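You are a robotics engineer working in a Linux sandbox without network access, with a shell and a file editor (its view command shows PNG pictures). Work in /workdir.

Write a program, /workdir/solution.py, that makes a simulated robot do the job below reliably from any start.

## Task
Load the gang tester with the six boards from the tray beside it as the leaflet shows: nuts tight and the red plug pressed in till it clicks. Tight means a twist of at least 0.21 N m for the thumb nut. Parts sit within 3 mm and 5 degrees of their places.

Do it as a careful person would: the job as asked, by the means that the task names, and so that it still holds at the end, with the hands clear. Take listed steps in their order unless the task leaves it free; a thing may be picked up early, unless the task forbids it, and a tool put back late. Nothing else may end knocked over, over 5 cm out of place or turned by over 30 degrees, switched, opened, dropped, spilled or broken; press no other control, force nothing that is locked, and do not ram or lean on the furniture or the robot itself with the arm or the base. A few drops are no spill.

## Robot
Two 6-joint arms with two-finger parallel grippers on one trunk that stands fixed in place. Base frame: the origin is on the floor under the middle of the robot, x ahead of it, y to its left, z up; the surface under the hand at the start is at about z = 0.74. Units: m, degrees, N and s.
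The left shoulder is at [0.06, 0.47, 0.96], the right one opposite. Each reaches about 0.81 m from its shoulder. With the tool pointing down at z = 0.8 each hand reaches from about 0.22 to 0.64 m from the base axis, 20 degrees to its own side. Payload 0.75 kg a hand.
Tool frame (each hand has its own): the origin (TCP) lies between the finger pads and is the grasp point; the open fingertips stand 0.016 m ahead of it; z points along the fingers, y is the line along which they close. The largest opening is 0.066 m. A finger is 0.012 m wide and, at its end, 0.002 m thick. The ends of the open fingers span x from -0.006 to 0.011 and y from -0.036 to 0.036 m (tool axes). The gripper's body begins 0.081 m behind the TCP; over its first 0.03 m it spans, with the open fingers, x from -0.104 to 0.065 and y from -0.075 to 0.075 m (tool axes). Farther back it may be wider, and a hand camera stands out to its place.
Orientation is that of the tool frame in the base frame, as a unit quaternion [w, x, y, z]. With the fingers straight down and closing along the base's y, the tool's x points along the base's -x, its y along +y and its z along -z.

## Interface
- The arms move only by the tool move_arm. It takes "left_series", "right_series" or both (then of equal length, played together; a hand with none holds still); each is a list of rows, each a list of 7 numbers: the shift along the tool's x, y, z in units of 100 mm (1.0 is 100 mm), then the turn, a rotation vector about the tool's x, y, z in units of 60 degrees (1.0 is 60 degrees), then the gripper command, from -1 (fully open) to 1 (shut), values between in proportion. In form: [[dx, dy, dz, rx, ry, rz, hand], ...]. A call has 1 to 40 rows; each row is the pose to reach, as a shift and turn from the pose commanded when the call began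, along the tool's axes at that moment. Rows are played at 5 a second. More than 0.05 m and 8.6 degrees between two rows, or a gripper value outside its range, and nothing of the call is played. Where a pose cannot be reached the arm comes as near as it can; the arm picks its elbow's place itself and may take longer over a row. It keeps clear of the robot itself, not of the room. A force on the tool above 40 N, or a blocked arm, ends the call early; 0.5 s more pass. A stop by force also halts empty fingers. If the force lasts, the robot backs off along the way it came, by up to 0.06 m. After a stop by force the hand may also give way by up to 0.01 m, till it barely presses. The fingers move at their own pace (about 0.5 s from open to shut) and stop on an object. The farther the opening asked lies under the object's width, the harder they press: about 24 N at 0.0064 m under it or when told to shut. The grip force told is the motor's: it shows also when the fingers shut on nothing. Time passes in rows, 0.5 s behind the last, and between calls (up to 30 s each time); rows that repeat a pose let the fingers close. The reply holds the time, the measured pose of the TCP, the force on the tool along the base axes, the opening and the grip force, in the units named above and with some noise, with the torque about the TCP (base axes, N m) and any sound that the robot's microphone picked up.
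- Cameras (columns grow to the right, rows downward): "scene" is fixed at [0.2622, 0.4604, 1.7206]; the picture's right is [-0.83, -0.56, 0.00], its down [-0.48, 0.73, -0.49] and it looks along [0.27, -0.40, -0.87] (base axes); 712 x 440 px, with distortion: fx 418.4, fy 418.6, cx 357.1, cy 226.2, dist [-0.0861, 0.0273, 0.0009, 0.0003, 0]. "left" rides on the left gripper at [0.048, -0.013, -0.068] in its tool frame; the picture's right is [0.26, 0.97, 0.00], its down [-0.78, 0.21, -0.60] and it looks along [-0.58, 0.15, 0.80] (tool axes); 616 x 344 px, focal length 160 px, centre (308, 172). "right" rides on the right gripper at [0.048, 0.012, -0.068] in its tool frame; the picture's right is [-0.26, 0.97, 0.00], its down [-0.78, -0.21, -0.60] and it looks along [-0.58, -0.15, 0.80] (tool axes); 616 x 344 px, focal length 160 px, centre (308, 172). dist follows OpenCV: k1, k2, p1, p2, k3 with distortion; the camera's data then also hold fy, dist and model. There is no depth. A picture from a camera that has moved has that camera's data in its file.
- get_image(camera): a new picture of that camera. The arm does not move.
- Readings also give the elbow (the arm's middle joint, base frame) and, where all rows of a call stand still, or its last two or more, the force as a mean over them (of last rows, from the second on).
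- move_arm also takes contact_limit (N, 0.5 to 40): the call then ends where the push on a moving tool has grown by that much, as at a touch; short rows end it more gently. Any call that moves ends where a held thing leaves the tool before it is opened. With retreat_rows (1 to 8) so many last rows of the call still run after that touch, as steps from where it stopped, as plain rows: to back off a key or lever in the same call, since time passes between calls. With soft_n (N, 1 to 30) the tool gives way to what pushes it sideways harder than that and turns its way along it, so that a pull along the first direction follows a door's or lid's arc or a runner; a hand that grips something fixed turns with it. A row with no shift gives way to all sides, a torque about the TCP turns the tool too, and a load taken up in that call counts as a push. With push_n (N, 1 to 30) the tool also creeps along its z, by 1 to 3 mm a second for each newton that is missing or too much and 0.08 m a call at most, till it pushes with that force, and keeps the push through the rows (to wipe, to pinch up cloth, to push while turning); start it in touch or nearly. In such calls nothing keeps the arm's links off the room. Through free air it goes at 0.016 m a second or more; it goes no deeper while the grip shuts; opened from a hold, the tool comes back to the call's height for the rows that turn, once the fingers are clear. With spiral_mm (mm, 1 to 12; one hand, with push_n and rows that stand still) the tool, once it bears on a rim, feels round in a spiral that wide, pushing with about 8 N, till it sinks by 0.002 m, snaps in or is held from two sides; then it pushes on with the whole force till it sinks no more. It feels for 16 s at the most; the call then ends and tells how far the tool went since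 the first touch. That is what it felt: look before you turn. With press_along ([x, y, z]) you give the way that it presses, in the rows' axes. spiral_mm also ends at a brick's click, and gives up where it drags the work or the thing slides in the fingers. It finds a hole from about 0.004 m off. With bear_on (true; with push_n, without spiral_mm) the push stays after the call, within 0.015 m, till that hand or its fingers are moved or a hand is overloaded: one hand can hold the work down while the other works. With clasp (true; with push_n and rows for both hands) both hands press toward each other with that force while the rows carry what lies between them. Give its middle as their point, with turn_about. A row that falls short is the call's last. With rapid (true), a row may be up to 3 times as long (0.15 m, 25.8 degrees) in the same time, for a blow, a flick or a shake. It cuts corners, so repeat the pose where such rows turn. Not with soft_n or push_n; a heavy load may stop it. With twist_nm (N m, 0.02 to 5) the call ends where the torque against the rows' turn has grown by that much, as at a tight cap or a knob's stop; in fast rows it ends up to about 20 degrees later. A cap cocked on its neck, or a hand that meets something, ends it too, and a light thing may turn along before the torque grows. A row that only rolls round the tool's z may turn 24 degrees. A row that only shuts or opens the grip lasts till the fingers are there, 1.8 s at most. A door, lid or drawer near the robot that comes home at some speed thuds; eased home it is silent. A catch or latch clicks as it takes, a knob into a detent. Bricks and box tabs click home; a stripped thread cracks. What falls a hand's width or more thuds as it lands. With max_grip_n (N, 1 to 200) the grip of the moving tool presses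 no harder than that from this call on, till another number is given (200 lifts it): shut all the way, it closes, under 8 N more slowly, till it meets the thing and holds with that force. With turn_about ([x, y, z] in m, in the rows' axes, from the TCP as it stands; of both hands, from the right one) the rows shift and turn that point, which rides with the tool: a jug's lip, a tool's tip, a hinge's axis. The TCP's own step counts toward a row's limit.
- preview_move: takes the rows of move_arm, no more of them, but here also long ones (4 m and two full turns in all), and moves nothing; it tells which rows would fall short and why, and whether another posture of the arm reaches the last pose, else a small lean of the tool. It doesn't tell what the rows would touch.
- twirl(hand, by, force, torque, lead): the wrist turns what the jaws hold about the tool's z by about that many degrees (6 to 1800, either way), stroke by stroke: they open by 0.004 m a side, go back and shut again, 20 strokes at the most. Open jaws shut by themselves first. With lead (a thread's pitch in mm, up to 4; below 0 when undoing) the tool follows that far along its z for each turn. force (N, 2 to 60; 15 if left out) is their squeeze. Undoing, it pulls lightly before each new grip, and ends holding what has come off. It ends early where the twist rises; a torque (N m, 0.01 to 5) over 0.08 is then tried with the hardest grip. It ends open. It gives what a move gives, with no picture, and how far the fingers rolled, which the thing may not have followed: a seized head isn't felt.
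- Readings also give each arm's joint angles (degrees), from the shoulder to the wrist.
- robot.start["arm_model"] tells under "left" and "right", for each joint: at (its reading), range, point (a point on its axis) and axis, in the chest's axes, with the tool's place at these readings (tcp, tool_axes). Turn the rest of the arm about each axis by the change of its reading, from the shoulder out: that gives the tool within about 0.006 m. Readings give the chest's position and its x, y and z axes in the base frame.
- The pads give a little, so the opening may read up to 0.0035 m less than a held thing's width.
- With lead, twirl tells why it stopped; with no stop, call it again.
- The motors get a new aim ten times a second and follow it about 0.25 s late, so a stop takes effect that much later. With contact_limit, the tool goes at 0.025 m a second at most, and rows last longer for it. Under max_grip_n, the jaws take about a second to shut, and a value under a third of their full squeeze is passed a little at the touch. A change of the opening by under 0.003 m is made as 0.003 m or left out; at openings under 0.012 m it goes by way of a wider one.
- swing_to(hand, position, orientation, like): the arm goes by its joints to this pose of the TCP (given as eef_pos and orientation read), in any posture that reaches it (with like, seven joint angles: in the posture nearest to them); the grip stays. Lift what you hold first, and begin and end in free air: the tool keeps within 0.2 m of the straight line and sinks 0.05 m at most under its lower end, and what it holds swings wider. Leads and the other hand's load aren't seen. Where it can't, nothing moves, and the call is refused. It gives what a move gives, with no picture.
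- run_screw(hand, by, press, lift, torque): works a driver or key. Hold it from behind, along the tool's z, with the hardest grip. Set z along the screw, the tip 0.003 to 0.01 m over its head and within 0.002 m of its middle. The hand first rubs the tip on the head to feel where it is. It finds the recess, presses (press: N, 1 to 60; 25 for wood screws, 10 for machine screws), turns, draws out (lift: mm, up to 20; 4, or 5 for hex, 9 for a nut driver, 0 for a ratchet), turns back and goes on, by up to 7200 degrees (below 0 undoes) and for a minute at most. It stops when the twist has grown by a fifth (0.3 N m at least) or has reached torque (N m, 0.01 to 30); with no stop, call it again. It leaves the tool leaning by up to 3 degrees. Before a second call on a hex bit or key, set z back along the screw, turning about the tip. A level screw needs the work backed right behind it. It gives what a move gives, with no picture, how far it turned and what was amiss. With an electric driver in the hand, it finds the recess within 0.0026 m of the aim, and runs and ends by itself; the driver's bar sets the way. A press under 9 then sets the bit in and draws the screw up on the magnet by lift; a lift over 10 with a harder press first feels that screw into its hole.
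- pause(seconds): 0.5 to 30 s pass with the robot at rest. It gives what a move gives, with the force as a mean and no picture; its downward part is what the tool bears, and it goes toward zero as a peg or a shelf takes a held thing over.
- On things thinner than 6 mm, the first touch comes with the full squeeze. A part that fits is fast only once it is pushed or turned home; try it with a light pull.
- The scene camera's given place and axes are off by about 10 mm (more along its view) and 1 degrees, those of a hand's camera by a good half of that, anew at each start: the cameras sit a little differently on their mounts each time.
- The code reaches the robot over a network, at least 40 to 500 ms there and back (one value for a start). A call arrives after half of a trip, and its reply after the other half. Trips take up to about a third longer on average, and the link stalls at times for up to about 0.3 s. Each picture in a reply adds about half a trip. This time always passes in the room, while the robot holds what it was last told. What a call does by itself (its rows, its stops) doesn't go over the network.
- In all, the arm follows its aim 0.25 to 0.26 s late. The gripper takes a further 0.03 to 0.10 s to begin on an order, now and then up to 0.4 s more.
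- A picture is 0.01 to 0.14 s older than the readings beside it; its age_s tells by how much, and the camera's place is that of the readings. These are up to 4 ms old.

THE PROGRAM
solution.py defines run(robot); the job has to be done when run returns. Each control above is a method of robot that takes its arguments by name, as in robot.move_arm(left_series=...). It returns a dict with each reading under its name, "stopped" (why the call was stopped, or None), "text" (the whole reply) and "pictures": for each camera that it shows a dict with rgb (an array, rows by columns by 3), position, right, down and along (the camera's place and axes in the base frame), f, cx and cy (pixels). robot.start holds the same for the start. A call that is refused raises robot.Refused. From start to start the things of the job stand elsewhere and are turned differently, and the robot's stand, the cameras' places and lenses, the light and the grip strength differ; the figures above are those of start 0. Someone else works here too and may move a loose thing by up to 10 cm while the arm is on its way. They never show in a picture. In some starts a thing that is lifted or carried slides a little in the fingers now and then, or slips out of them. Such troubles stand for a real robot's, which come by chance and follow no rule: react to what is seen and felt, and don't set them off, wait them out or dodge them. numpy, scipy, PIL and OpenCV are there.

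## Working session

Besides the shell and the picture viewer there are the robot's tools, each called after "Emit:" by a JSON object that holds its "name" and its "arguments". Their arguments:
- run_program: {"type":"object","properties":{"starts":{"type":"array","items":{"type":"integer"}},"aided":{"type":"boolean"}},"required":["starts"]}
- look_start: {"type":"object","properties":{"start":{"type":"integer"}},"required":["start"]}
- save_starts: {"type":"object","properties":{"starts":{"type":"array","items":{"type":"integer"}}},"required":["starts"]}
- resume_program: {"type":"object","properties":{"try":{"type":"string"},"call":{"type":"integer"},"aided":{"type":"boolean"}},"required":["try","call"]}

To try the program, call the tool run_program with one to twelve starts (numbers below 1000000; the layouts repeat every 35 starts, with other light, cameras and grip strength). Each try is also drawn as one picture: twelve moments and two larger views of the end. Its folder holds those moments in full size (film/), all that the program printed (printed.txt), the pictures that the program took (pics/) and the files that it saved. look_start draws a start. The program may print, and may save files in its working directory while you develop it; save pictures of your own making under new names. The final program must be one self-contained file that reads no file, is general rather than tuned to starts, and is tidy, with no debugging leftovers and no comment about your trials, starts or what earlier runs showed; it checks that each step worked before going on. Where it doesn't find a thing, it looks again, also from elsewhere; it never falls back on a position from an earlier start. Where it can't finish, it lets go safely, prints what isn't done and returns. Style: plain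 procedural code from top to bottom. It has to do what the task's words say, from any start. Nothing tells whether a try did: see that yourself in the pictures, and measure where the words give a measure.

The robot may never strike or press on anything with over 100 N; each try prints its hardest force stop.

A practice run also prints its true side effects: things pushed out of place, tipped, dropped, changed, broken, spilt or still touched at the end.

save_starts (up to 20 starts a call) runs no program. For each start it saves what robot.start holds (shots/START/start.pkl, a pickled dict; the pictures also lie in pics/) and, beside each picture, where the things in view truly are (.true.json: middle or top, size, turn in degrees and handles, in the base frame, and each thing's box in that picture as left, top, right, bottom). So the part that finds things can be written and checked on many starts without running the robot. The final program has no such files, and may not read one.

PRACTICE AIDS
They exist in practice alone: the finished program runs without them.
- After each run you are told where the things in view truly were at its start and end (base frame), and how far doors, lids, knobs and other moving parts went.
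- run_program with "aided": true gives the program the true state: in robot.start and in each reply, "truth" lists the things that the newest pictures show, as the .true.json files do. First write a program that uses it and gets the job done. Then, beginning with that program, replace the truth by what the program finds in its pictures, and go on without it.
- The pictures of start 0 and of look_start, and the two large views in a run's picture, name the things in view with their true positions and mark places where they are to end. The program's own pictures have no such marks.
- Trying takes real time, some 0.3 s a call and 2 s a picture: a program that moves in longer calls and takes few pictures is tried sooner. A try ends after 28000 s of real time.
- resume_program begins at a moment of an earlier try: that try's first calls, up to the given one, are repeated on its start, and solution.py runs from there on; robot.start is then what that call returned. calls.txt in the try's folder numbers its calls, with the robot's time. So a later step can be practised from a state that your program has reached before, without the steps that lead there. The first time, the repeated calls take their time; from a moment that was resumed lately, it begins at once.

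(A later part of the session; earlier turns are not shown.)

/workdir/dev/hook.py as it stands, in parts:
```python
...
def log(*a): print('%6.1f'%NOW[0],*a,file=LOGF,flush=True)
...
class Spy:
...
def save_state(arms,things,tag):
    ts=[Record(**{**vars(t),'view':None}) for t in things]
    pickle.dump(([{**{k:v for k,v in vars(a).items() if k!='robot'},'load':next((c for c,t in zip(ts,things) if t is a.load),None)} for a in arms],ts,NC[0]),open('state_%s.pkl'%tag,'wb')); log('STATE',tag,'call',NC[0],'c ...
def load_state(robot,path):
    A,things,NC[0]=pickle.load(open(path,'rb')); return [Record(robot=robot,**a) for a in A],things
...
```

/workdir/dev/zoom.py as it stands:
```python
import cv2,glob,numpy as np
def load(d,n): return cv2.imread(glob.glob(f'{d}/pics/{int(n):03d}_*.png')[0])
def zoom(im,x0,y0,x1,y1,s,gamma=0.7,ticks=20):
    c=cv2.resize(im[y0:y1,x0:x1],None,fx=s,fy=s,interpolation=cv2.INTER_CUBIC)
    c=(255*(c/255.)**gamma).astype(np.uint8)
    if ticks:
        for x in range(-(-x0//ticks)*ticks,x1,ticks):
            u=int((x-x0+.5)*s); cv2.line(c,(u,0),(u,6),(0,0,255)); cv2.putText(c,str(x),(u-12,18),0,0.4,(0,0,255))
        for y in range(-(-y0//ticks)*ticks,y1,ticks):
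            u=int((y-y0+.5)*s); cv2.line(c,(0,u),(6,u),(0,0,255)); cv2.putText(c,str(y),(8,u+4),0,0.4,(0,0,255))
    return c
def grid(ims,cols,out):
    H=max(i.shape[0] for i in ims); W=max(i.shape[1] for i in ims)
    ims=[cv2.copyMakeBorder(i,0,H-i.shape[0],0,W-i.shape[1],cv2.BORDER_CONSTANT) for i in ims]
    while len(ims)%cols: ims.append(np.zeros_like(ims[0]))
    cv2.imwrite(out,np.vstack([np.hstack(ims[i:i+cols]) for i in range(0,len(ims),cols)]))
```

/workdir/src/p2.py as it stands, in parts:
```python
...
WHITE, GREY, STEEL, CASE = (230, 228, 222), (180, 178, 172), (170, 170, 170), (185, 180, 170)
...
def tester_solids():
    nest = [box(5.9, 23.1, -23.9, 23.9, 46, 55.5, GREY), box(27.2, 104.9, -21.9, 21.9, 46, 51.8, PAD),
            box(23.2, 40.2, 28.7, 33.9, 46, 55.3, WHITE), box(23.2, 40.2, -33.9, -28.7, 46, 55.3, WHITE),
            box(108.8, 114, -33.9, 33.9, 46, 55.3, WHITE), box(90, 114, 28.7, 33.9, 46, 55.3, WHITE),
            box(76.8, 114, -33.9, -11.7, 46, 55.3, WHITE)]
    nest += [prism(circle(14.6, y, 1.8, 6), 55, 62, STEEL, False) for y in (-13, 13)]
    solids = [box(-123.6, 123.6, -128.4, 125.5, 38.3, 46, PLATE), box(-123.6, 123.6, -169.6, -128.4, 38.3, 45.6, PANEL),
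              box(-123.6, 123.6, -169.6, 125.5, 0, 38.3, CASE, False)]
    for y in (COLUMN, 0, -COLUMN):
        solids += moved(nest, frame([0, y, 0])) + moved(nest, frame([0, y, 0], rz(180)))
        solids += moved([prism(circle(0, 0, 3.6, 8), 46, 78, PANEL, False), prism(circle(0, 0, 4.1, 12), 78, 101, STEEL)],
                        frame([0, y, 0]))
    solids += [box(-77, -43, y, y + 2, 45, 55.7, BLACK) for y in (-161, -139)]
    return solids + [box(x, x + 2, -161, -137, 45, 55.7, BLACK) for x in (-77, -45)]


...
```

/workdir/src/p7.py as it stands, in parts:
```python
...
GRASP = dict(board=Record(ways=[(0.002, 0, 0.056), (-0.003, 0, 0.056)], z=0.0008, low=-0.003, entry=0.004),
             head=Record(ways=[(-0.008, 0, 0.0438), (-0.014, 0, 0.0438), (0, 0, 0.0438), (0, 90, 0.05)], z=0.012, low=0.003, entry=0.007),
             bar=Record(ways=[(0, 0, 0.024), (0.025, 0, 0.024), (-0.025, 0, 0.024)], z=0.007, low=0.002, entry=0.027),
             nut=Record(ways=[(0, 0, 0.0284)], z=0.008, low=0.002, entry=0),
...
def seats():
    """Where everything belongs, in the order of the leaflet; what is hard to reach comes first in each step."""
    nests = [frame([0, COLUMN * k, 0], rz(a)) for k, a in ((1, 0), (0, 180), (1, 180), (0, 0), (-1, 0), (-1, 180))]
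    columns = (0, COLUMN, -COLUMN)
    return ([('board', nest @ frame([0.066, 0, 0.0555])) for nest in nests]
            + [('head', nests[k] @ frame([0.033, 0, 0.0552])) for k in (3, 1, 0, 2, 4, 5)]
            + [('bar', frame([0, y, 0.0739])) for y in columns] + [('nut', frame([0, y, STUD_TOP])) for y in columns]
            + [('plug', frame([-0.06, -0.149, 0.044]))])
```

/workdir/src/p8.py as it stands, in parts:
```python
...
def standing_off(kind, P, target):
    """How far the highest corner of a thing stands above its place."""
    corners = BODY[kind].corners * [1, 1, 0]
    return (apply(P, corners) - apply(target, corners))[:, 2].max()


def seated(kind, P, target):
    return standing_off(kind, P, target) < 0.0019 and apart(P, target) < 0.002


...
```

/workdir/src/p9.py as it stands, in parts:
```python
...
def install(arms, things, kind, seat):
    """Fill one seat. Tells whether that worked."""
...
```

```bash
cd /workdir; cat src/p8*.py src/p9*.py; cat dev/hook.py dev/ex9.py dev/core.py dev/sum.sh dev/sl.sh
```

```text
# ---------------------------------------------------------------- looking about

# Where a hand looks from (base frame, for the right hand): x, y, z, yaw, pitch, roll.
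LOOKOUTS = [(0.47, -0.12, 1.0, 20, 35, 170), (0.36, 0.0, 0.92, 25, 28, 170), (0.50, -0.08, 0.93, 30, 10, 0),
            (0.56, -0.33, 0.97, 5, 35, 185), (0.44, -0.36, 0.98, 5, 25, 185)]
REST = (0.36, -0.40, 1.0, 0, 15, 190)


def connect(robot, name, side):
    arm = Record(robot=robot, name=name, side=side, grip=-1.0, load=None, held=None,
                 base=frame([-0.56, 0.03, -0.74]), error=np.zeros(len(ERROR)), doubt=np.diag(ERROR ** 2),
                 seen_at=np.zeros(6), balance=np.ones(3, np.float32))
    note(arm, robot.start)
    anchor(arm)
    return arm


def posture(arm, x, y, z, yaw, pitch, roll):
    return inverse(arm.side, tool_pose([x, arm.side * y, z], arm.side * yaw, pitch, arm.side * roll))


def park(arm, things):
    if np.abs(arm.q - posture(arm, *REST)).max() > 5:
        travel(arm, things, posture(arm, *REST))


def look(arm, things):
    view = snap(arm)
    load = [(BODY[arm.load.kind], locate(arm) @ arm.held)] if arm.load else []
    view.placed = learn(arm, view, placed(things) + load)
    view.hand = fingers(locate(arm), arm.gap)
    return view


def update_all(things, view):
    for kind in LOOKS:
        update(things, view, kind)


def calibrate(arm, things):
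    """Look the table over, and learn from that where the camera sits on the hand and how the arm errs."""
    views = []
    for lookout in LOOKOUTS:
        play(arm, [posture(arm, *lookout)])
        views.append(snap(arm))
    play(arm, [posture(arm, *REST)])
    arm.eye = max((find_fingers(view) for view in views), key=lambda f: f[0])[1]
    for view in views:
        learn(arm, view)
    for view in views:
        T = locate(arm, view.q)
        view.pose, view.hand = T @ arm.eye, fingers(T, view.gap)
        update_all(things, view)


def survey(arms, things, kind):
    """Look from one place after another till a loose thing of a kind has shown."""
    for arm, other in (arms, arms[::-1]):
        park(other, things)
        arm.grip = -1.0
        for lookout in LOOKOUTS:
            travel(arm, things, posture(arm, *lookout))
            view = look(arm, things)
            update_all(things, view)
            if any(thing.view is view for thing in loose(things, kind)):
                return


# ---------------------------------------------------------------- taking up and setting down

PRESS = 0.007


def check_load(arm, things):
    """Measure how the load sits in the fingers, and give its pose."""
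    view = look(arm, things)
    body, T, scene = BODY[arm.load.kind], locate(arm), FIXED + view.hand + placed(things)
    slips = [T @ frame([0.002 * x, 0, 0.002 * z], ry(5 * a)) @ arm.held for x, z, a in product(range(-6, 7), range(-6, 7), range(-3, 4))]
    starts = [T @ arm.held, slips[search(view, body, T @ arm.held, scene, slips).argmax()]]
    pinched = np.abs(arm.held[1, :3])
    sigma = np.r_[0.004 - 0.0033 * pinched, 0.7 + 5.3 * pinched]
    found = max((fit(view, body, S, scene, sigma, (3, 2, 2)) for S in starts), key=lambda f: f.share)
    if found.share > 0.55 and found.count > 40:
        arm.held = inv(T) @ found.pose
    arm.found = found
    return T @ arm.held


def sighted(thing, view, expected):
    """The thing's pose as this picture shows it, turned as expected."""
    if thing.view is not view:
        thing.merit = 0
        raise Trouble(f'a {thing.kind} is not where it was')
    seen = min(alike(thing.kind, level(thing.pose)), key=lambda T: np.abs(between(expected, T)[3:]).max())
    seen = frame(seen[:3, 3], expected[:3, :3]) if thing.kind == 'nut' else seen
    if apart(seen, expected) > 0.015 or abs(between(expected, seen)[5]) > 10:
        raise Trouble(f'a {thing.kind} has moved')
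    return seen


def pick(arm, things, grip):
    thing = grip.thing
    arm.grip = 1 - opening(grip.width) / 0.033
    travel(arm, things, within_reach(arm, raised(grip.source @ grip.G, 0.04)))
    thing.merit = 1
    view = look(arm, things)
    update_all(things, view)
    source = sighted(thing, view, grip.source)
    if crowding(grip.width - 0.003, raised(source @ grip.G, 0.002), obstacles(things, thing)) == np.inf:
        raise Trouble(f'no room to take a {thing.kind}')
    slide(arm, raised(source @ grip.G, 0.015))
    view = look(arm, things)
    update(things, view, thing.kind)
    source = sighted(thing, view, source)
    goal = raised(source @ grip.G, -0.0025 * (thing.kind == 'board'))
    slide(arm, goal, 0.006)
    miss = (goal - locate(arm))[:3, 3]
    if np.linalg.norm(miss * [1, 1, 0.7]) > 0.0035:
        slide(arm, frame(miss / 2) @ goal, 0.006)
    set_fingers(arm, 0)
    if not -0.005 < arm.gap - grip.width < 0.002:
        raise Trouble(f'the fingers missed a {thing.kind}')
    held = inv(locate(arm)) @ source
    arm.load, thing.state = thing, 'held'
    arm.held = frame(held[:3, 3] * [1, 0, 1], inv(grip.G)[:3, :3])
    play(arm, upward(arm, arm.q, 0.03), 0.012)
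    check_load(arm, things)


def standing_off(kind, P, target):
    """How far the highest corner of a thing stands above its place."""
    corners = BODY[kind].corners * [1, 1, 0]
    return (apply(P, corners) - apply(target, corners))[:, 2].max()


def seated(kind, P, target):
    return standing_off(kind, P, target) < 0.0019 and apart(P, target) < 0.002


def settle(arm, things, target):
    """Press the load lightly onto its place, steer it by the pictures and work it about till it drops in."""
    kind, shift = arm.load.kind, np.zeros(2)
    height = GRASP[kind].entry
    for turn in range(7):
        depth = height - PRESS if height > 0.02 else -PRESS
        ring = circle(*shift, min(0.001 + 0.0004 * turn, 0.003), 8) if turn else []
        goals = [target @ frame([x, y, depth]) @ inv(arm.held) for x, y in [shift] + ring + [shift]]
        play(arm, straight(arm, locate(arm, arm.goal), goals[0]) + [within_reach(arm, T) for T in goals[1:]], 0.004, True)
        P = check_load(arm, things)
        if seated(kind, P, target):
            return True
        off = between(target, P)
        shift, height = np.clip(shift - 0.6 * off[:2], -0.005, 0.005), off[2] if off[2] > GRASP[kind].entry - 0.003 else 0
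    return False


def approach(arm, things, target):
    """Bring the load to just above its place."""
    height = GRASP[arm.load.kind].entry + HOVER
    travel(arm, things, within_reach(arm, raised(target @ inv(arm.held), height + 0.02), 30))
    check_load(arm, things)
    slide(arm, raised(target @ inv(arm.held), height))
    check_load(arm, things)


def release(arm, things):
    """Let go, back off, and see where the thing has come to lie."""
    thing = arm.load
    thing.pose, thing.state, thing.merit, arm.load = locate(arm) @ arm.held, 'loose', 1, None
    ease(arm)
    set_fingers(arm, opening(arm.gap))
    play(arm, upward(arm, arm.q, 0.03), 0.012)
    view = look(arm, things)
    found = fit(view, BODY[thing.kind], thing.pose, FIXED + view.hand + placed(things, thing), [0.01] * 3 + [5] * 3)
    arm.found = found
    if found.share > 0.55:
        thing.pose = found.pose
    return found.share > 0.55


def set_down(arm, things, target):
    approach(arm, things, target)
    slide(arm, raised(target @ inv(arm.held), -0.003), 0.006, True)
    release(arm, things)


def fit_in(arm, things, target):
    """Seat the load. Tells whether it sits right once the fingers are gone."""
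    thing = arm.load
    for _ in range(3):
        approach(arm, things, target)
        if settle(arm, things, target):
            break
    return release(arm, things) and seated(thing.kind, thing.pose, target)


# ---------------------------------------------------------------- the job

def recover(arm, things):
    """Get the hand empty and clear after a step that didn't work, and see what lies under it."""
    if arm.load and arm.gap > 0.012:
        release(arm, things)
    else:
        if arm.load:
            arm.load.merit, arm.load = 0, None
        set_fingers(arm, opening(arm.gap) if arm.gap > 0.012 else 0.066)
    things[:] = [t for t in things if t.merit > 0]
    play(arm, upward(arm, arm.q, max(0.01, 0.15 - locate(arm)[2, 3])))
    update_all(things, look(arm, things))


def install(arms, things, kind, seat):
    """Fill one seat. Tells whether that worked."""
    targets = alike(kind, seat)
    for _ in range(10):
        grip = plan(arms, things, kind, targets)
        if grip.cost == np.inf:
            survey(arms, things, kind)
            continue
        arm = grip.arm
        try:
            park(arms[arm is arms[0]], things)
            pick(arm, things, grip)
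            if apart(grip.target, seat) > 0.01:
                set_down(arm, things, grip.target)
            elif fit_in(arm, things, grip.target):
                grip.thing.state = 'set'
                return True
        except Trouble as trouble:
            print(trouble)
            recover(arm, things)
    return False


def prepare(robot):
    left, right = arms = [connect(robot, 'left', -1), connect(robot, 'right', 1)]
    things = []
    play(left, [posture(left, *REST)])
    for arm in (right, left):
        calibrate(arm, things)
    things.append(Record(kind='stand', state='fixed', merit=1, view=None, pose=nudge(right.error[18:24]) @ right.base))
    return arms, things


# ---- dev hooks
import pickle,time,copy,json,os,traceback
np.set_printoptions(linewidth=220,suppress=True,precision=1)
LOGF=open('log.txt','w'); NV=[0]; MM=np.array([1e3,1e3,1e3,1,1,1]); NOW=[0]; TRUTH=[None]; NC=[0]; TARGET=[np.eye(4)]
def log(*a): print('%6.1f'%NOW[0],*a,file=LOGF,flush=True)
def six(T,A=np.eye(4)):
    return np.r_[(T[:3,3]-A[:3,3])*1e3,Rotation.from_matrix(T[:3,:3]@A[:3,:3].T).as_rotvec(degrees=True)]
def wrap(name):
    def deco(f):
        if name in globals():
            g=globals()[name]; globals()[name]=lambda *a,**k: f(g,*a,**k)
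    return deco
class Spy:
    def __init__(s,r): s.r=r; s.start=r.start; s.Refused=r.Refused
    def __getattr__(s,n):
        f=getattr(s.r,n)
        def call(**k):
            NC[0]+=1
            try: out=f(**k)
            except s.Refused as e: log('REFUSED',n,e); raise
            NOW[0]=out.get('t',NOW[0])
            if out.get('truth'): TRUTH[0]=out['truth']
            txt=' '.join(l for l in out.get('text','').split('\n') if not l.startswith(('left_','right_','chest','t:')))
            if out.get('stopped') or any(w in txt for w in('sound','click','thud','crack','short')) or n not in('move_arm','get_image','swing_to'): log('TEXT',n,'|',txt[:400])
            return out
        return call
NAMES=dict(board='board',head='head',bar='bar',nut='nut',plug='plug')
def true_of(kind,P):
    tr=TRUTH[0]
    if not tr: return ''
    tr=tr['things'] if isinstance(tr,dict) else tr
    c=[(np.array(t['centre'])-[.559,-.03,.74],t) for t in tr if NAMES[kind] in t['name']]
    if not c: return ''
    p,t=min(c,key=lambda c:np.linalg.norm(c[0]-P[:3,3]))
    return 'TRUE %s y%d t%d'%((p*1e3).round(),t['yaw'],t['tilt']) if np.linalg.norm(p-P[:3,3])<.04 else 'TRUE far'
@wrap('slide')
def _(g,arm,T,*a,**k):
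    A=locate(arm); g(arm,T,*a,**k); log('  slide',arm.name[0],'by',six(T,A)[:3],'err',six(locate(arm),T),'F',arm.force)
@wrap('travel')
def _(g,arm,things,q,*a,**k):
    t0=time.process_time(); g(arm,things,q,*a,**k); T=locate(arm,q); log('  travel',arm.name[0],(T[:3,3]*1e3).round(),'err',six(locate(arm),T),'q',arm.q.round(),'cpu %.1f'%(time.process_time()-t0))
@wrap('set_fingers')
def _(g,arm,gap,**k):
    A=locate(arm); g(arm,gap,**k); log('  fingers %.0f ->%.1f'%(gap*1e3,arm.gap*1e3),'moved',six(locate(arm),A)[:3],'F',arm.force)
@wrap('look')
def _(g,arm,things):
    A=locate(arm); v=g(arm,things); NV[0]+=1; arm.innov=six(locate(arm),A); arm.placed=v.placed
    if not arm.load: log('  look',NV[0],'call',NC[0],v.placed,arm.innov[:3])
    os.makedirs('views',exist_ok=True)
    pickle.dump(dict(rgb=np.clip(v.rgb,0,255).astype(np.uint8),pose=v.pose,T=locate(arm),gap=float(arm.gap),held=arm.held,load=arm.load and arm.load.kind,name=arm.name,q=arm.q,truth=TRUTH[0],
                     things=[(t.kind,t.state,t.pose) for t in things if t.state!='held']),open('views/%d.pkl'%NV[0],'wb'))
    return v
@wrap('check_load')
def _(g,arm,things):
    H=arm.held; P=g(arm,things); f=arm.found
    log('  load v%d'%NV[0],'+' if arm.placed else '-','%.2f/%d'%(f.share,f.count),'slip',(between(H,arm.held)*MM)[[0,2,4]],'off',six(P,TARGET[0]),'up %.1f'%(1e3*standing_off(arm.load.kind,P,TARGET[0])),'Fz %.0f'%arm.force[2],true_of(arm.load.kind,P)); return P
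@wrap('release')
def _(g,arm,things):
    t=arm.load; r=g(arm,things); f=arm.found
    log('RELEASED',t.kind,'%.2f/%d'%(f.share,f.count),six(t.pose,TARGET[0]),'up %.1f'%(1e3*standing_off(t.kind,t.pose,TARGET[0])),true_of(t.kind,t.pose)); return r
@wrap('update_all')
def _(g,things,view):
    old={id(t):t.pose for t in things}; keep=list(things); t0=time.process_time(); g(things,view)
    log('  update',''.join('%s%d '%(k,len(loose(things,k))) for k in LOOKS),'new',[(t.kind,six(t.pose)[[0,1,2,5]].round().tolist()) for t in things if id(t) not in old and t.kind!='tray' and NV[0]],'gone',[t.kind for t in keep if t.merit==0],'cpu %.1f'%(time.process_time()-t0))
def desc(o):
    if o.cost==np.inf: return None
    z=o.G[:3,2]; return '%s c%.1f p%.0f %s from %s to %s'%(o.arm.name[0],o.cost,np.degrees(np.arctan2(z[0],-z[2])),'flip' if o.G[1,1]<0 else '',six(o.source)[[0,1,2,5]].round(),six(o.target)[[0,1,2,5]].round())
@wrap('plan')
def _(g,arms,things,kind,*a):
    t0=time.process_time(); o=g(arms,things,kind,*a); log('PLAN',kind,desc(o),'call',NC[0],'cpu %.1f'%(time.process_time()-t0))
    if o.cost<np.inf: TARGET[0]=o.target
    return o
@wrap('recover')
def _(g,*a,**k):
    log('TROUBLE',traceback.format_exc().strip().split('\n')[-1]); return g(*a,**k)
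def save_state(arms,things,tag):
    ts=[Record(**{**vars(t),'view':None}) for t in things]
    pickle.dump(([{**{k:v for k,v in vars(a).items() if k!='robot'},'load':next((c for c,t in zip(ts,things) if t is a.load),None)} for a in arms],ts,NC[0]),open('state_%s.pkl'%tag,'wb')); log('STATE',tag,'call',NC[0],'cpu %.0f real %.0f'%(time.process_time(),time.time()-T0))
def load_state(robot,path):
    A,things,NC[0]=pickle.load(open(path,'rb')); return [Record(robot=robot,**a) for a in A],things
T0=time.time()
def run(robot):
    robot=Spy(robot)
    try: main(robot)
    except Exception: log(traceback.format_exc()); print(traceback.format_exc()[-400:])
def main(robot):
    arms,things=prepare(robot); log([(t.kind,six(t.pose)[[0,1,2,5]].round().tolist()) for t in things])
    for i,(kind,seat) in enumerate(seats()[:15]):
        save_state(arms,things,i)
        if not install(arms,things,kind,seat): log('FAILED',i); break
    save_state(arms,things,15)
import sys,pickle,json,glob,os,time
sys.path.insert(0,'/workdir/dev')
from zoom import *
for _f in sorted(glob.glob('/workdir/src/p*.py')): exec(compile(open(_f).read(),_f,'exec'))
np.set_printoptions(linewidth=200,suppress=True,precision=2)
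def draw(view,items,s=2,crop=None,gamma=.7):
    im=cv2.resize(np.clip(view.rgb,0,255).astype(np.uint8)[...,::-1],None,fx=s,fy=s,interpolation=cv2.INTER_CUBIC); im=(255*(im/255.)**gamma).astype(np.uint8)
    for uv,c in items:
        for u in uv: cv2.circle(im,tuple(np.round((u+.5)*s*8-4).astype(int).tolist()),7,c,-1,cv2.LINE_AA,3)
    if crop: im=im[int(crop[1]*s):int(crop[3]*s),int(crop[0]*s):int(crop[2]*s)]
    return im
def picpose(p): return frame(p['position'],Rotation.from_matrix(np.array([p['right'],p['down'],p['along']]).T).as_matrix())
def read_pose(r,h): return frame(r[h+'_eef_pos'],Rotation.from_quat(np.roll(r[h+'_orientation'],-1)).as_matrix())
def mkview(rgb,pose): return Record(rgb=rgb.astype(np.float32),pose=pose,f=159.5,centre=np.array([307.5,171.5]),slopes={})
SIDE={'left':-1,'right':1}
def ortho(view,T,z,x0,x1,y0,y1,res=.0005,gamma=.6,tick=.02):
    xs=np.arange(x1,x0,-res); ys=np.arange(y1,y0,-res); X,Y=np.meshgrid(xs,ys,indexing='ij')
    uv=pixel(view,apply(inv(view.pose)@T,np.c_[X.ravel(),Y.ravel(),np.full(X.size,z)])).reshape(*X.shape,2).astype(np.float32)
    im=cv2.remap(view.rgb,uv[...,0],uv[...,1],cv2.INTER_CUBIC); im=(255*(np.clip(im,0,255)/255)**gamma).astype(np.uint8)[...,::-1].copy()
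    for x in np.arange(np.ceil(x0/tick),x1/tick)*tick:
        u=int((x1-x)/res); cv2.line(im,(0,u),(8,u),(0,0,255)); cv2.putText(im,'%d'%round(x*1e3),(10,u+4),0,.35,(0,0,255))
    for y in np.arange(np.ceil(y0/tick),y1/tick)*tick:
        u=int((y1-y)/res); cv2.line(im,(u,0),(u,8),(0,0,255)); cv2.putText(im,'%d'%round(y*1e3),(u-10,20),0,.35,(0,0,255))
    return im
def truths(n):
    th=json.load(open(f'shots/{n}/pics/000_scene.true.json'))['things']; return th
def lv(run,k):
    d=pickle.load(open(glob.glob(f'/workdir/runs/{run}*/views/{k}.pkl')[0],'rb')); v=mkview(d['rgb'],d['pose']); v.d=Record(**d); return v
#!/bin/sh
for d in /workdir/runs/$1*; do basename $d; grep -E "RELEASED|TROUBLE|FAILED|REFUSED|Error|RESULT" $d/log.txt | sed -e 's/  */ /g' -e 's/\[ /[/g' -e 's/\. / /g' -e 's/RELEASED //' -e 's/<run_path>.Trouble: //' -e 's/TRUE //' | cut -c1-${2:-110}; grep STATE $d/log.txt | tail -1; done
#!/bin/sh
# compact log view: sl.sh run from to
sed -n "$2,$3p" /workdir/runs/$1*/log.txt | sed -e 's/  */ /g' -e 's/\[ /[/g' -e 's/ \]/]/g' -e 's/\. / /g' -e 's/\.\]/]/g' | cut -c1-${4:-170}
```

View /workdir/start0/pics/000_scene.png

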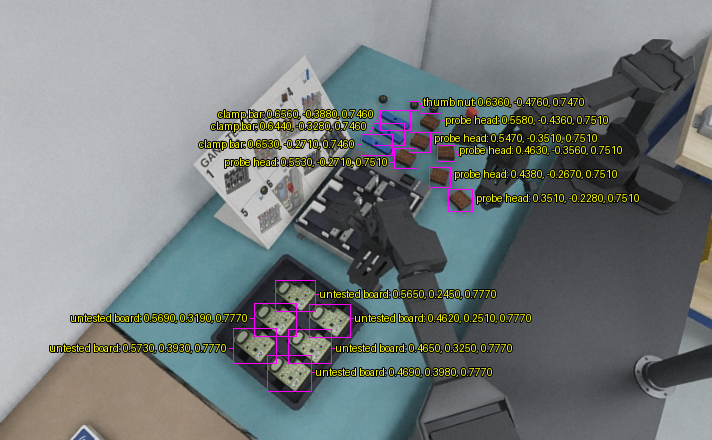

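```bash
cd /workdir; ls runs/017_start2 | head -30; grep -n "STATE" runs/017_start2/log.txt; n=$(grep -n "STATE 6" runs/017_start2/log.txt | cut -d: -f1); dev/sl.sh 017_start2 $n $((n+40))
```

```text
calls.txt
film
film.png
log.txt
pics
printed.txt
solution.py
state_0.pkl
state_1.pkl
state_15.pkl
state_2.pkl
state_3.pkl
state_4.pkl
state_5.pkl
state_6.pkl
views
12:  80.6 STATE 0 call 25 cpu 62 real 130
31: 144.9 STATE 1 call 47 cpu 71 real 182
49: 183.1 STATE 2 call 67 cpu 78 real 218
101: 278.6 STATE 3 call 127 cpu 104 real 325
169: 452.7 STATE 4 call 221 cpu 125 real 485
206: 537.7 STATE 5 call 266 cpu 139 real 571
256: 644.7 STATE 6 call 320 cpu 171 real 697
454:1095.6 STATE 15 call 600 cpu 286 real 1554
 644.7 STATE 6 call 320 cpu 171 real 697
 644.7 PLAN head r c4.4 p39 flip from [-153 -221 -1 3] to [33 0 55 0] call 320 cpu 0.4
 653.0 travel r [-170 -222 57] err [0.1 0 -0.3 0.1 -0.1 0.1] q [47 20 134 -100 24 -43] cpu 0.3
 653.0 look 103 call 323 True [0.5 -0.7 -0.3]
 653.0 update board0 head6 bar3 nut3 plug1 new [] gone [] cpu 2.1
 657.7 slide r by [-0.7 1.8 -22.8] err [0.1 -1.6 -1.8 -0.1 -0.1 -0.1] F [-2.8 -2.3 3.2]
 657.7 look 104 call 325 True [0.4 0.3 0.3]
 661.2 slide r by [0.1 1.1 -13.7] err [0.3 -1.4 -1.4 -0.3 0.1 -0.4] F [-4.2 -3.1 3.4]
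 663.0 fingers 0 ->43.2 moved [0.9 1.3 0.1] F [-2.6 -2.9 3.4]
 664.5 load v105 + 0.92/497 slip [0.9 0.3 0] off [-185.3 -219.7 -26 0 0 3.7] up -25.9 Fz -6 TRUE [-153 -220 40] y-86 t0
 669.9 travel r [17 0 108] err [-1.6 -5 -3.2 -0.7 0.5 0.1] q [49 59 43 -35 54 -118] cpu 0.5
 669.9 load v106 + 0.89/498 slip [-0 0.2 0.3] off [-0.2 -4.5 33.1 -0.3 0.7 0] up 33.5 Fz 2 TRUE [32 -4 99] y-90 t0
 671.8 slide r by [0 4.5 -17.3] err [1.6 -1.5 2.8 0.1 -0.2 -0.4] F [-4.6 -5.3 2.4]
 671.8 load v107 + 0.88/495 slip [0.4 -0.4 -0.8] off [1.7 -1.6 18.4 0.2 -1 -0.3] up 18.9 Fz 2 TRUE [33 -2 85] y-90 t1
 674.7 load v108 + 0.85/500 slip [-0.3 0.4 0.6] off [6.1 3.6 13.1 0.5 -0.9 0.6] up 13.7 Fz 12 TRUE [38 4 79] y-90 t1
 678.1 load v109 + 0.89/499 slip [-0 -0 0.1] off [2.5 0.9 13.3 0.6 -1.8 0.7] up 14.3 Fz 11 TRUE [34 1 79] y-89 t2
 681.3 load v110 + 0.90/502 slip [-0.2 0.2 0.4] off [-0.8 -0.4 3.5 0.6 -0.8 0] up 4.1 Fz 4 TRUE [31 -1 70] y-90 t2
 684.3 load v111 + 0.88/470 slip [0.1 -0.1 -0] off [-0.5 -0.4 3.5 0.5 -1.3 -0] up 4.2 Fz 8 TRUE [31 0 70] y-90 t2
 687.1 load v112 + 0.90/478 slip [0.1 -0.1 -0.3] off [-0.4 -0.3 3.4 0.8 -1.2 0.4] up 4.2 Fz 7 TRUE [31 0 70] y-90 t2
 690.7 load v113 + 0.89/470 slip [-0 -0 0.1] off [-0.3 -0.3 3 0.1 -0.8 0.2] up 3.4 Fz 8 TRUE [31 0 69] y-90 t1
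 694.3 load v114 + 0.90/502 slip [-0.2 0.3 0.4] off [-0.8 -0.5 3.4 0.1 -0.4 0.1] up 3.6 Fz 4 TRUE [31 0 69] y-90 t1
 697.8 travel r [17 0 107] err [-2.2 -2.4 -3.6 -0.4 0.5 -0.1] q [49 59 44 -36 53 -116] cpu 0.1
 697.8 load v115 + 0.89/498 slip [0.2 -0.3 -0.5] off [-1.6 -2.7 32.2 -0.2 -0.1 -0.1] up 32.3 Fz 1 TRUE [30 -3 98] y-90 t0
 699.9 slide r by [1.7 2.6 -16.2] err [-0.5 -0.7 0.2 -0.1 0 -0.1] F [-8.3 -10.5 1.8]
 699.9 load v116 + 0.89/500 slip [-0.1 0.1 0.2] off [-0.6 -0.8 16 -0.1 0.2 -0.1] up 16.1 Fz 2 TRUE [31 -1 82] y-90 t0
 702.9 load v117 + 0.88/504 slip [-0.1 -0.2 0.8] off [0.2 0.5 2.5 -0 0.4 0.2] up 2.7 Fz 10 TRUE [32 0 69] y-90 t0
 706.2 load v118 + 0.86/510 slip [-0.5 0.1 1.8] off [0 0.5 2.7 -0.2 1.3 0.3] up 3.3 Fz 10 TRUE [32 1 69] y-90 t0
 709.7 load v119 + 0.88/515 slip [-0.3 -0.2 1.2] off [-0 0.5 2.9 -0.1 0.4 0.3] up 3.1 Fz 10 TRUE [32 1 69] y-90 t1
 712.9 load v120 + 0.90/481 slip [-0.1 -0.3 1.1] off [0.1 0.5 2.8 0.2 0.3 0.2] up 3.0 Fz 9 TRUE [32 0 69] y-90 t1
 716.3 load v121 + 0.92/487 slip [-0.1 -0.2 0.7] off [0.1 0.5 2.8 0.2 0.1 0.2] up 2.9 Fz 9 TRUE [32 0 69] y-90 t1
 720.1 load v122 + 0.84/528 slip [-0.1 -0.4 1.1] off [0.5 0.6 2.1 0.1 0.5 0.1] up 2.4 Fz 10 TRUE [32 0 69] y-90 t0
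 723.9 load v123 + 0.84/527 slip [-0.3 0.3 0.8] off [-0 0.2 2.8 0.1 0.4 0.2] up 3.0 Fz 8 TRUE [32 0 69] y-90 t1
 727.2 travel r [16 0 106] err [-1.1 0.4 1.3 -0.1 -0.2 -0] q [51 57 50 -49 49 -105] cpu 0.1
 727.2 load v124 + 0.82/570 slip [0.1 -0.2 -0] off [-1 0.5 37.1 -0 -0.2 -0.1] up 37.2 Fz 2 TRUE [31 0 103] y-90 t1
 729.3 slide r by [1.1 -0.5 -21] err [-1.2 0.9 1.6 -0 -0.2 0] F [0 1.6 1.8]
 729.3 load v125 + 0.81/552 slip [0.1 0.1 -0.5] off [-0.9 0.8 17.7 0 -0.8 0] up 18.1 Fz 2 TRUE [31 1 84] y-90 t1
 732.8 load v126 - 0.88/522 slip [-0.3 -0.3 1.5] off [0.8 0.5 1.8 0.1 1 0.1] up 2.3 Fz 12 TRUE [32 0 69] y-90 t0
 736.1 load v127 + 0.89/524 slip [-0.3 0.2 0.8] off [0.1 0.5 2.7 0.1 0.1 0.3] up 2.8 Fz 10 TRUE [32 0 69] y-90 t1
 739.3 load v128 + 0.90/524 slip [-0.1 -0.3 0.8] off [0.3 0.6 2.5 0 -0.1 0.3] up 2.5 Fz 10 TRUE [32 0 69] y-90 t1
 742.6 load v129 + 0.89/526 slip [-0.2 -0.1 0.7] off [0.3 0.5 2.6 0 0.1 0.1] up 2.7 Fz 10 TRUE [32 0 69] y-90 t0
 746.0 load v130 + 0.91/516 slip [-0.3 0 0.8] off [0 0.5 2.7 0.1 -0 0.3] up 2.8 Fz 9 TRUE [32 0 69] y-90 t1
```

```bash
cd /workdir; ls; ls v dev; ls start0 start0/pics; cat shots/0/pics/000_scene.true.json | head -c 2500
```

```text
__pycache__
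dev
mk.sh
pics
runs
shots
solution.py
src
start0
v
dev:
C39.pkl
V1.pkl
ba.py
core.py
ex10.py
ex2.py
ex3.py
ex4.py
ex5.py
ex6.py
ex7.py
ex8.py
ex9.py
ex_base.py
eyes.pkl
fing.pkl
fing.py
geo.py
hook.py
kin.py
lib.py
par.py
par2.py
pnp.py
rb.py
refine.py
sheet.py
sl.sh
src_v1
sum.sh
t1.py
t10.py
t11.py
t12.py
t13.py
t14.pkl
t14.py
t15.py
t16.py
t17.py
t18.py
t19.py
t2.py
t20.py
t21.py
t22.py
t23.py
t24.py
t25.py
t26.py
t27.py
t28.py
t29.py
t3.pkl
t3.py
t30.py
t31.py
t32.py
t4.pkl
t4.py
t5.pkl
t5.py
t6.py
t7.py
t8.py
t9.py
things2.pkl
views.pkl
vis.py
zoom.py

v:
a.png
b.png
c.png
mask_left.png
mask_right.png
start0:
pics

start0/pics:
000_left.json
000_left.png
000_right.json
000_right.png
000_scene.json
000_scene.png
{"time_s": 0.0, "things": [{"name": "untested board", "centre": [0.573, 0.393, 0.777], "size": [0.056, 0.084, 0.01], "yaw": -93.0, "tilt": 0, "foot_top_z": [0.772, 0.782], "box": [233, 328, 276, 363]}, {"name": "probe head", "centre": [0.438, -0.267, 0.751], "size": [0.044, 0.05, 0.023], "yaw": -77.0, "tilt": 0, "foot_top_z": [0.74, 0.763], "box": [429, 167, 450, 187]}, {"name": "untested board", "centre": [0.569, 0.319, 0.777], "size": [0.056, 0.084, 0.01], "yaw": -93.0, "tilt": 0, "foot_top_z": [0.772, 0.782], "box": [254, 303, 296, 336]}, {"name": "probe head", "centre": [0.351, -0.228, 0.751], "size": [0.044, 0.05, 0.023], "yaw": -109.0, "tilt": 0, "foot_top_z": [0.74, 0.763], "box": [448, 189, 472, 211]}, {"name": "untested board", "centre": [0.565, 0.245, 0.777], "size": [0.056, 0.084, 0.01], "yaw": -93.0, "tilt": 0, "foot_top_z": [0.772, 0.782], "box": [275, 280, 315, 311]}, {"name": "probe head", "centre": [0.463, -0.356, 0.751], "size": [0.044, 0.05, 0.023], "yaw": -58.0, "tilt": 0, "foot_top_z": [0.74, 0.763], "box": [437, 145, 455, 161]}, {"name":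 "untested board", "centre": [0.469, 0.398, 0.777], "size": [0.056, 0.084, 0.01], "yaw": -93.0, "tilt": 0, "foot_top_z": [0.772, 0.782], "box": [267, 355, 311, 391]}, {"name": "probe head", "centre": [0.553, -0.271, 0.751], "size": [0.044, 0.05, 0.023], "yaw": -86.0, "tilt": 0, "foot_top_z": [0.74, 0.763], "box": [394, 148, 417, 168]}, {"name": "untested board", "centre": [0.465, 0.325, 0.777], "size": [0.056, 0.084, 0.01], "yaw": -93.0, "tilt": 0, "foot_top_z": [0.772, 0.782], "box": [288, 329, 331, 363]}, {"name": "probe head", "centre": [0.547, -0.351, 0.751], "size": [0.044, 0.05, 0.023], "yaw": -85.0, "tilt": 0, "foot_top_z": [0.74, 0.763], "box": [409, 132, 430, 152]}, {"name": "untested board", "centre": [0.462, 0.251, 0.777], "size": [0.056, 0.084, 0.01], "yaw": -93.0, "tilt": 0, "foot_top_z": [0.772, 0.782], "box": [309, 304, 350, 337]}, {"name": "probe head", "centre": [0.558, -0.436, 0.751], "size": [0.044, 0.05, 0.023], "yaw": -94.0, "tilt": 0, "foot_top_z": [0.74, 0.763], "box": [419, 113, 441, 132]}, {"name": "clamp bar", "centre": [0.653, -0.271, 0.746], "size": [0.024, 0.1, 0.012], "yaw": -92.0, "tilt": 0, "foot_top_z": [0.74, 0.752], "box": [361, 134, 392, 155]}, {"name": "clamp bar", "centre": [0.644, -0.328, 0.746], "size": [0.024, 0.1, 0.012], "yaw": -95.0, "tilt": 0, "foot_top_z": [0.74, 0.752], "box": [373, 123, 404, 145]}, {"name": "clamp bar", "centre": [0.656, -0.388, 0.746], "s
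```

```bash
cd /workdir; python - <<'E'
import re
def sub(f,a,b):
    s=open(f).read(); assert a in s,(f,a); open(f,'w').write(s.replace(a,b))
sub('src/p2.py','55, 62, STEEL','55, 67.5, STEEL')
sub('src/p7.py','low=0.003, entry=0.007)','low=0.003, entry=0.010)')
sub('src/p7.py','entry=0.027','entry=0.025')
sub('src/p7.py','[0.033, 0, 0.0552]','[0.033, 0, 0.0577]')
sub('src/p7.py','[0, y, 0.0739]','[0, y, 0.0764]')
sub('src/p8.py','''def seated(kind, P, target):
    return standing_off(kind, P, target) < 0.0019 and''','''def seated(kind, P, target, play=0.0019):
    return standing_off(kind, P, target) < play and''')
sub('src/p8.py','seated(thing.kind, thing.pose, target)','seated(thing.kind, thing.pose, target, 0.0025)')
E
cat >> dev/hook.py <<'E'
class Stop(BaseException): pass
LIMIT=[1e9]
_call=Spy.__getattr__
def _ga(s,n):
    if NOW[0]>LIMIT[0]: log('LIMIT'); raise Stop
    return _call(s,n)
Spy.__getattr__=_ga
_run=run
def run(robot):
    try: _run(robot)
    except Stop: pass
E
cat > dev/ex11.py <<'E'
def main(robot):
    t=robot.start['t']; n=min((2,13),key=lambda n:abs(t-{2:644.7,13:T13}[n]))
    arms,things=load_state(robot,'/workdir/runs/017_start%d/state_6.pkl'%n)
    for i,(kind,seat) in list(enumerate(seats()))[6:15]:
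        save_state(arms,things,i); LIMIT[0]=max(NOW[0],t)+300
        if not install(arms,things,kind,seat): log('FAILED',i); break
    save_state(arms,things,15)
E
grep "STATE 6" runs/017_start13/log.txt; sed -i "s/T13/$(grep 'STATE 6' runs/017_start13/log.txt | awk '{print $1}')/" dev/ex11.py; ./mk.sh dev/hook.py dev/ex11.py
```

```text
 530.1 STATE 6 call 250 cpu 143 real 520
```

Emit:
{"name": "resume_program", "arguments": {"try": "runs/017_start13", "call": 250, "aided": true}}

```text
start 13: the program ran to its end; ended at 1010 s after 271 calls; force stops 0; side effects: none; picture: runs/018_start13/film.png
truly, at the start (base frame, m): untested board middle [0.559, 0.39, 0.777], turned -91.0 degrees; probe head middle [0.393, -0.248, 0.751], turned -74.0 degrees; untested board middle [0.558, 0.316, 0.777], turned -91.0 degrees; probe head middle [0.347, -0.332, 0.751], turned -102.0 degrees; untested board middle [0.558, 0.242, 0.777], turned -91.0 degrees; probe head middle [0.425, -0.412, 0.751], turned -54.0 degrees; untested board middle [0.455, 0.391, 0.777], turned -91.0 degrees; probe head middle [0.522, -0.27, 0.751], turned -97.0 degrees; untested board middle [0.454, 0.317, 0.777], turned -91.0 degrees; probe head middle [0.593, -0.267, 0.751], turned -83.0 degrees; untested board middle [0.454, 0.243, 0.777], turned -91.0 degrees; probe head middle [0.527, -0.336, 0.751], turned -96.0 degrees; clamp bar middle [0.687, -0.27, 0.746], turned -101.0 degrees; clamp bar middle [0.648, -0.333, 0.746], turned -92.0 degrees; clamp bar middle [0.69, -0.382, 0.746], turned -91.0 degrees; thumb nut middle [0.585, -0.438, 0.747], turned -74.0 degrees
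truly, at the end (base frame, m): untested board middle [0.625, -0.112, 0.797], turned -90.0 degrees; probe head middle [0.591, -0.112, 0.809], turned -90.0 degrees; untested board middle [0.493, -0.029, 0.797], turned 90.0 degrees; probe head middle [0.526, -0.112, 0.809], turned 90.0 degrees; untested board middle [0.493, -0.111, 0.797], turned 90.0 degrees; probe head middle [0.525, 0.052, 0.809], turned 90.0 degrees; untested board middle [0.493, 0.051, 0.797], turned 90.0 degrees; probe head middle [0.591, -0.029, 0.809], turned -89.0 degrees; untested board middle [0.625, 0.051, 0.797], turned -90.0 degrees; probe head middle [0.591, 0.052, 0.809], turned -90.0 degrees; untested board middle [0.625, -0.029, 0.797], turned -90.0 degrees; probe head middle [0.526, -0.03, 0.809], turned 90.0 degrees; clamp bar middle [0.559, 0.051, 0.822], turned 90.0 degrees; clamp bar middle [0.559, -0.029, 0.822], turned -90.0 degrees; clamp bar middle [0.559, -0.111, 0.822], turned -90.0 degrees; thumb nut middle [0.585, -0.438, 0.747], turned -74.0 degrees
```

```bash
cd /workdir; dev/sum.sh 018; grep -E "STATE|PLAN" runs/018_start13/log.txt | sed -e 's/  */ /g' | cut -c1-120; n=$(grep -n "STATE 12" runs/018_start13/log.txt | cut -d: -f1); dev/sl.sh 018_start13 $n $((n+75)) | grep -E "load|fingers"
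```

```text
018_start13
 558.1 head 0.93/528 [-0.5 0.8 0.5 1 0.9 1.1] up 1.3 [32 1 69.] y-89 t0
 591.9 head 0.93/525 [0.9 0.4 0.5 0.5 -0.7 -0.1] up 1.0 [-33 0 69.] y90 t0
 624.9 head 0.93/639 [-0.3 2.1 0.6 -0.1 -0.1 -0.1] up 0.6 [-211 32 11.] y180 t0
 684.3 head 0.94/529 [-0.6 0.4 -0 -0.3 0.6 0.2] up 0.3 [31 82 69.] y-90 t0
 727.4 head 0.97/635 [-0.9 1.7 0.6 -0.2 -0.4 -0.2] up 0.9 [-212 32 11.] y-60 t0
 778.8 head 0.97/494 [0 0.4 -0.3 -0.7 -0.4 -0.5] up 0.1 [-34 83 69.] y89 t0
 812.3 head 0.90/551 [0 0.2 0.1 0.3 0.7 -0 ] up 0.5 [32 -82 69.] y-90 t0
 849.8 head 0.89/569 [0.7 0.6 -0.4 0.5 -0.7 0 ] up 0.1 [-33 -82 69.] y90 t0
 881.7 bar 0.98/206 [1.5 1 1 1.9 0.4 -0.2] up 1.7 [0 1 82.] y-90 t0
 920.1 bar 1.00/231 [1.5 1.1 -0.2 0.1 1.4 -0.1] up 0.2 [-209 31 6.] y0 t0
 972.8 bar 0.96/206 [0.8 -1.4 -0.3 -3 -0.1 0.3] up 0.5 [0 81 82.] y90 t0
1009.5 bar 0.98/206 [1 1.4 -0 3.1 0.8 0.1] up 1.3 [0 -81 82.] y-90 t0
1009.5 STATE 15 call 521 cpu 84 real 1403
 0.0 STATE 6 call 250 cpu 1 real 658
 0.0 PLAN head r c4.2 p39 flip from [ -37. -242. 1. -7.] to [33. 0. 58. 0.] call 250 cpu 0.5
 558.1 STATE 7 call 270 cpu 9 real 709
 558.1 PLAN head r c3.1 p-27 from [ -31. -306. 0. -6.] to [-33. 0. 58. 180.] call 270 cpu 0.4
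 591.9 STATE 8 call 290 cpu 13 real 766
 591.9 PLAN head r c2.5 p-3 from [ 34. -237. 1. 7.] to [-210. 30. 0. -90.] call 290 cpu 3.3
 624.9 PLAN head l c3.1 p33 flip from [-210. 32. 1. -90.] to [33. 82. 58. 0.] call 309 cpu 0.4
 684.3 STATE 9 call 338 cpu 28 real 919
 684.3 PLAN head r c2.5 p-6 from [-134. -382. 0. 36.] to [-210. 30. 0. 30.] call 338 cpu 5.1
 727.4 PLAN head l c2.9 p-21 from [-211. 32. 1. 30.] to [-33. 82. 58. 180.] call 359 cpu 0.4
 778.8 STATE 10 call 387 cpu 47 real 1071
 778.8 PLAN head r c2.8 p18 flip from [-165. -218. 0. 16.] to [ 33. -82. 58. 0.] call 387 cpu 0.5
 812.3 STATE 11 call 409 cpu 53 real 1119
 812.3 PLAN head r c2.5 p-6 from [-211. -303. 0. -11.] to [-33. -82. 58. 180.] call 409 cpu 0.8
 849.8 STATE 12 call 429 cpu 61 real 1172
 849.8 PLAN bar r c3.7 p-36 from [ 92. -306. 0. 178.] to [ 0. 0. 76. 180.] call 429 cpu 0.9
 881.7 STATE 13 call 451 cpu 65 real 1223
 881.7 PLAN bar r c3.4 p-24 from [ 128. -239. 1. 169.] to [-210. 30. 0. -90.] call 451 cpu 5.8
 920.1 PLAN bar l c3.3 p27 flip from [-209. 31. -0. -90.] to [ 0. 82. 76. 0.] call 471 cpu 0.8
 972.8 STATE 14 call 497 cpu 80 real 1352
 972.8 PLAN bar r c3.4 p33 flip from [ 132. -353. 1. -1.] to [ 0. -82. 76. 0.] call 497 cpu 0.9
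1009.5 STATE 15 call 521 cpu 84 real 1403
 860.7 fingers 0 ->23.3 moved [0.8 0.7 0.3] F [-5.9 -3.7 2.8]
 862.5 load v62 - 0.88/208 slip [-0.1 -0.2 0.6] off [88.3 -302.3 -49.7 0.2 -0.4 -1.7] up -49.3 Fz -6 TRUE [89 -303 33] y-92 t1
 867.2 load v63 + 0.69/192 slip [-0.1 0 -0] off [-1.2 0.5 53.5 0.1 0.4 0.2] up 53.8 Fz -1 TRUE [-2 1 136] y-90 t1
 869.1 load v64 + 0.68/198 slip [-0.1 0.6 0.5] off [-1.3 -0.4 32.8 0.2 -0 -0.3] up 32.9 Fz 1 TRUE [-2 0 115] y-90 t1
 871.9 load v65 + 0.80/209 slip [-0.1 -0.4 -0.9] off [-1 -1.1 15 -0 1.1 -0.1] up 16.0 Fz 0 TRUE [-2 -1 98] y-90 t2
 876.4 load v66 + 0.88/182 slip [0.1 0.2 -0.1] off [0.9 1 -0.3 0.5 -0.1 -0.2] up -0.1 Fz -3 TRUE [0 1 82] y-90 t0
 879.9 fingers 35 ->35.2 moved [-0.1 0 -0] F [1.4 2.6 -0.2]
 898.1 fingers 0 ->23.3 moved [0.4 -0.2 -0] F [-5.7 -2.2 2.3]
 900.1 load v70 - 0.88/210 slip [-0.4 -0 -0] off [338.5 -270.1 28.9 -0 0.3 -101.8] up 29.1 Fz -6 TRUE [128 -239 34] y-102 t0
 911.9 load v71 - 0.87/210 slip [0.1 -0.1 0.8] off [-0.2 -0.7 53.1 0.5 -0.1 -0.2] up 53.5 Fz 2 TRUE [-211 29 59] y0 t0
 913.6 load v72 - 0.87/210 slip [0 0 0.1] off [-0.1 -1 32.6 -0.1 0.3 -0.2] up 32.7 Fz 2 TRUE [-211 29 39] y0 t1
 918.5 fingers 35 ->35.2 moved [-0.5 0 0.2] F [0 -0.8 -0.2]
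 947.7 fingers 0 ->23.3 moved [-0.3 -0.1 -0.6] F [-1.6 3 5.1]
 949.6 load v76 - 0.88/202 slip [-0.1 0.1 -0.5] off [-211.8 -49.9 -48.4 -0.8 0.2 -90.1] up -48.0 Fz -6 TRUE [-212 31 35] y0 t0
 959.6 load v77 + 0.68/199 slip [-0.3 -0 -0.9] off [-2.9 1 50 0.3 -0.4 0.4] up 50.4 Fz 0 TRUE [-3 83 133] y90 t1
 961.3 load v78 + 0.77/197 slip [0.6 0.1 1.9] off [-0.8 -0.4 33.5 0 1.9 -0.3] up 35.1 Fz 2 TRUE [-2 82 116] y90 t2
 963.7 load v79 - 0.85/189 slip [-0.1 0.5 0.3] off [1 1 17.9 -0 0.5 0.1] up 18.3 Fz -2 TRUE [0 83 100] y90 t0
 968.2 load v80 - 0.87/177 slip [-0.5 -0.2 -0.1] off [0.3 -0.9 -0.5 -0.3 -0.5 0.3] up 0.1 Fz -0 TRUE [0 81 82] y90 t0
 971.2 fingers 35 ->35.2 moved [0.2 0.2 0.2] F [5.3 -5.4 -0.8]
 989.4 fingers 0 ->23.3 moved [0.2 0.1 -0.2] F [-5.5 -1.2 3.1]
 991.2 load v84 - 0.89/208 slip [-0 -0.1 -0.8] off [130.4 -270.9 -48 -0 -0.5 -0.8] up -47.6 Fz -6 TRUE [130 -352 34] y-91 t0
 995.8 load v85 + 0.72/207 slip [0.1 0 0.3] off [-0.8 1.8 49.2 -0 0.6 0.2] up 49.7 Fz -2 TRUE [-2 -80 132] y-90 t1
 997.9 load v86 + 0.73/200 slip [0 0.2 -0.1] off [-0.1 -0.8 33.9 0 -0.1 -0.2] up 34.0 Fz 1 TRUE [-1 -83 117] y-90 t1
1000.5 load v87 + 0.78/198 slip [-0 -0 0.1] off [0.1 -0.6 18 0.1 0.1 -0.4] up 18.1 Fz 2 TRUE [-1 -83 101] y-90 t1
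1004.8 load v88 - 0.80/188 slip [0 0.1 0.3] off [1.6 0.8 -0.5 0.6 -0.3 0.1] up -0.1 Fz 8 TRUE [0 -81 82] y-90 t1
1007.6 fingers 35 ->35.2 moved [0.8 0.5 0.7] F [3.4 3.1 -0.5]
```

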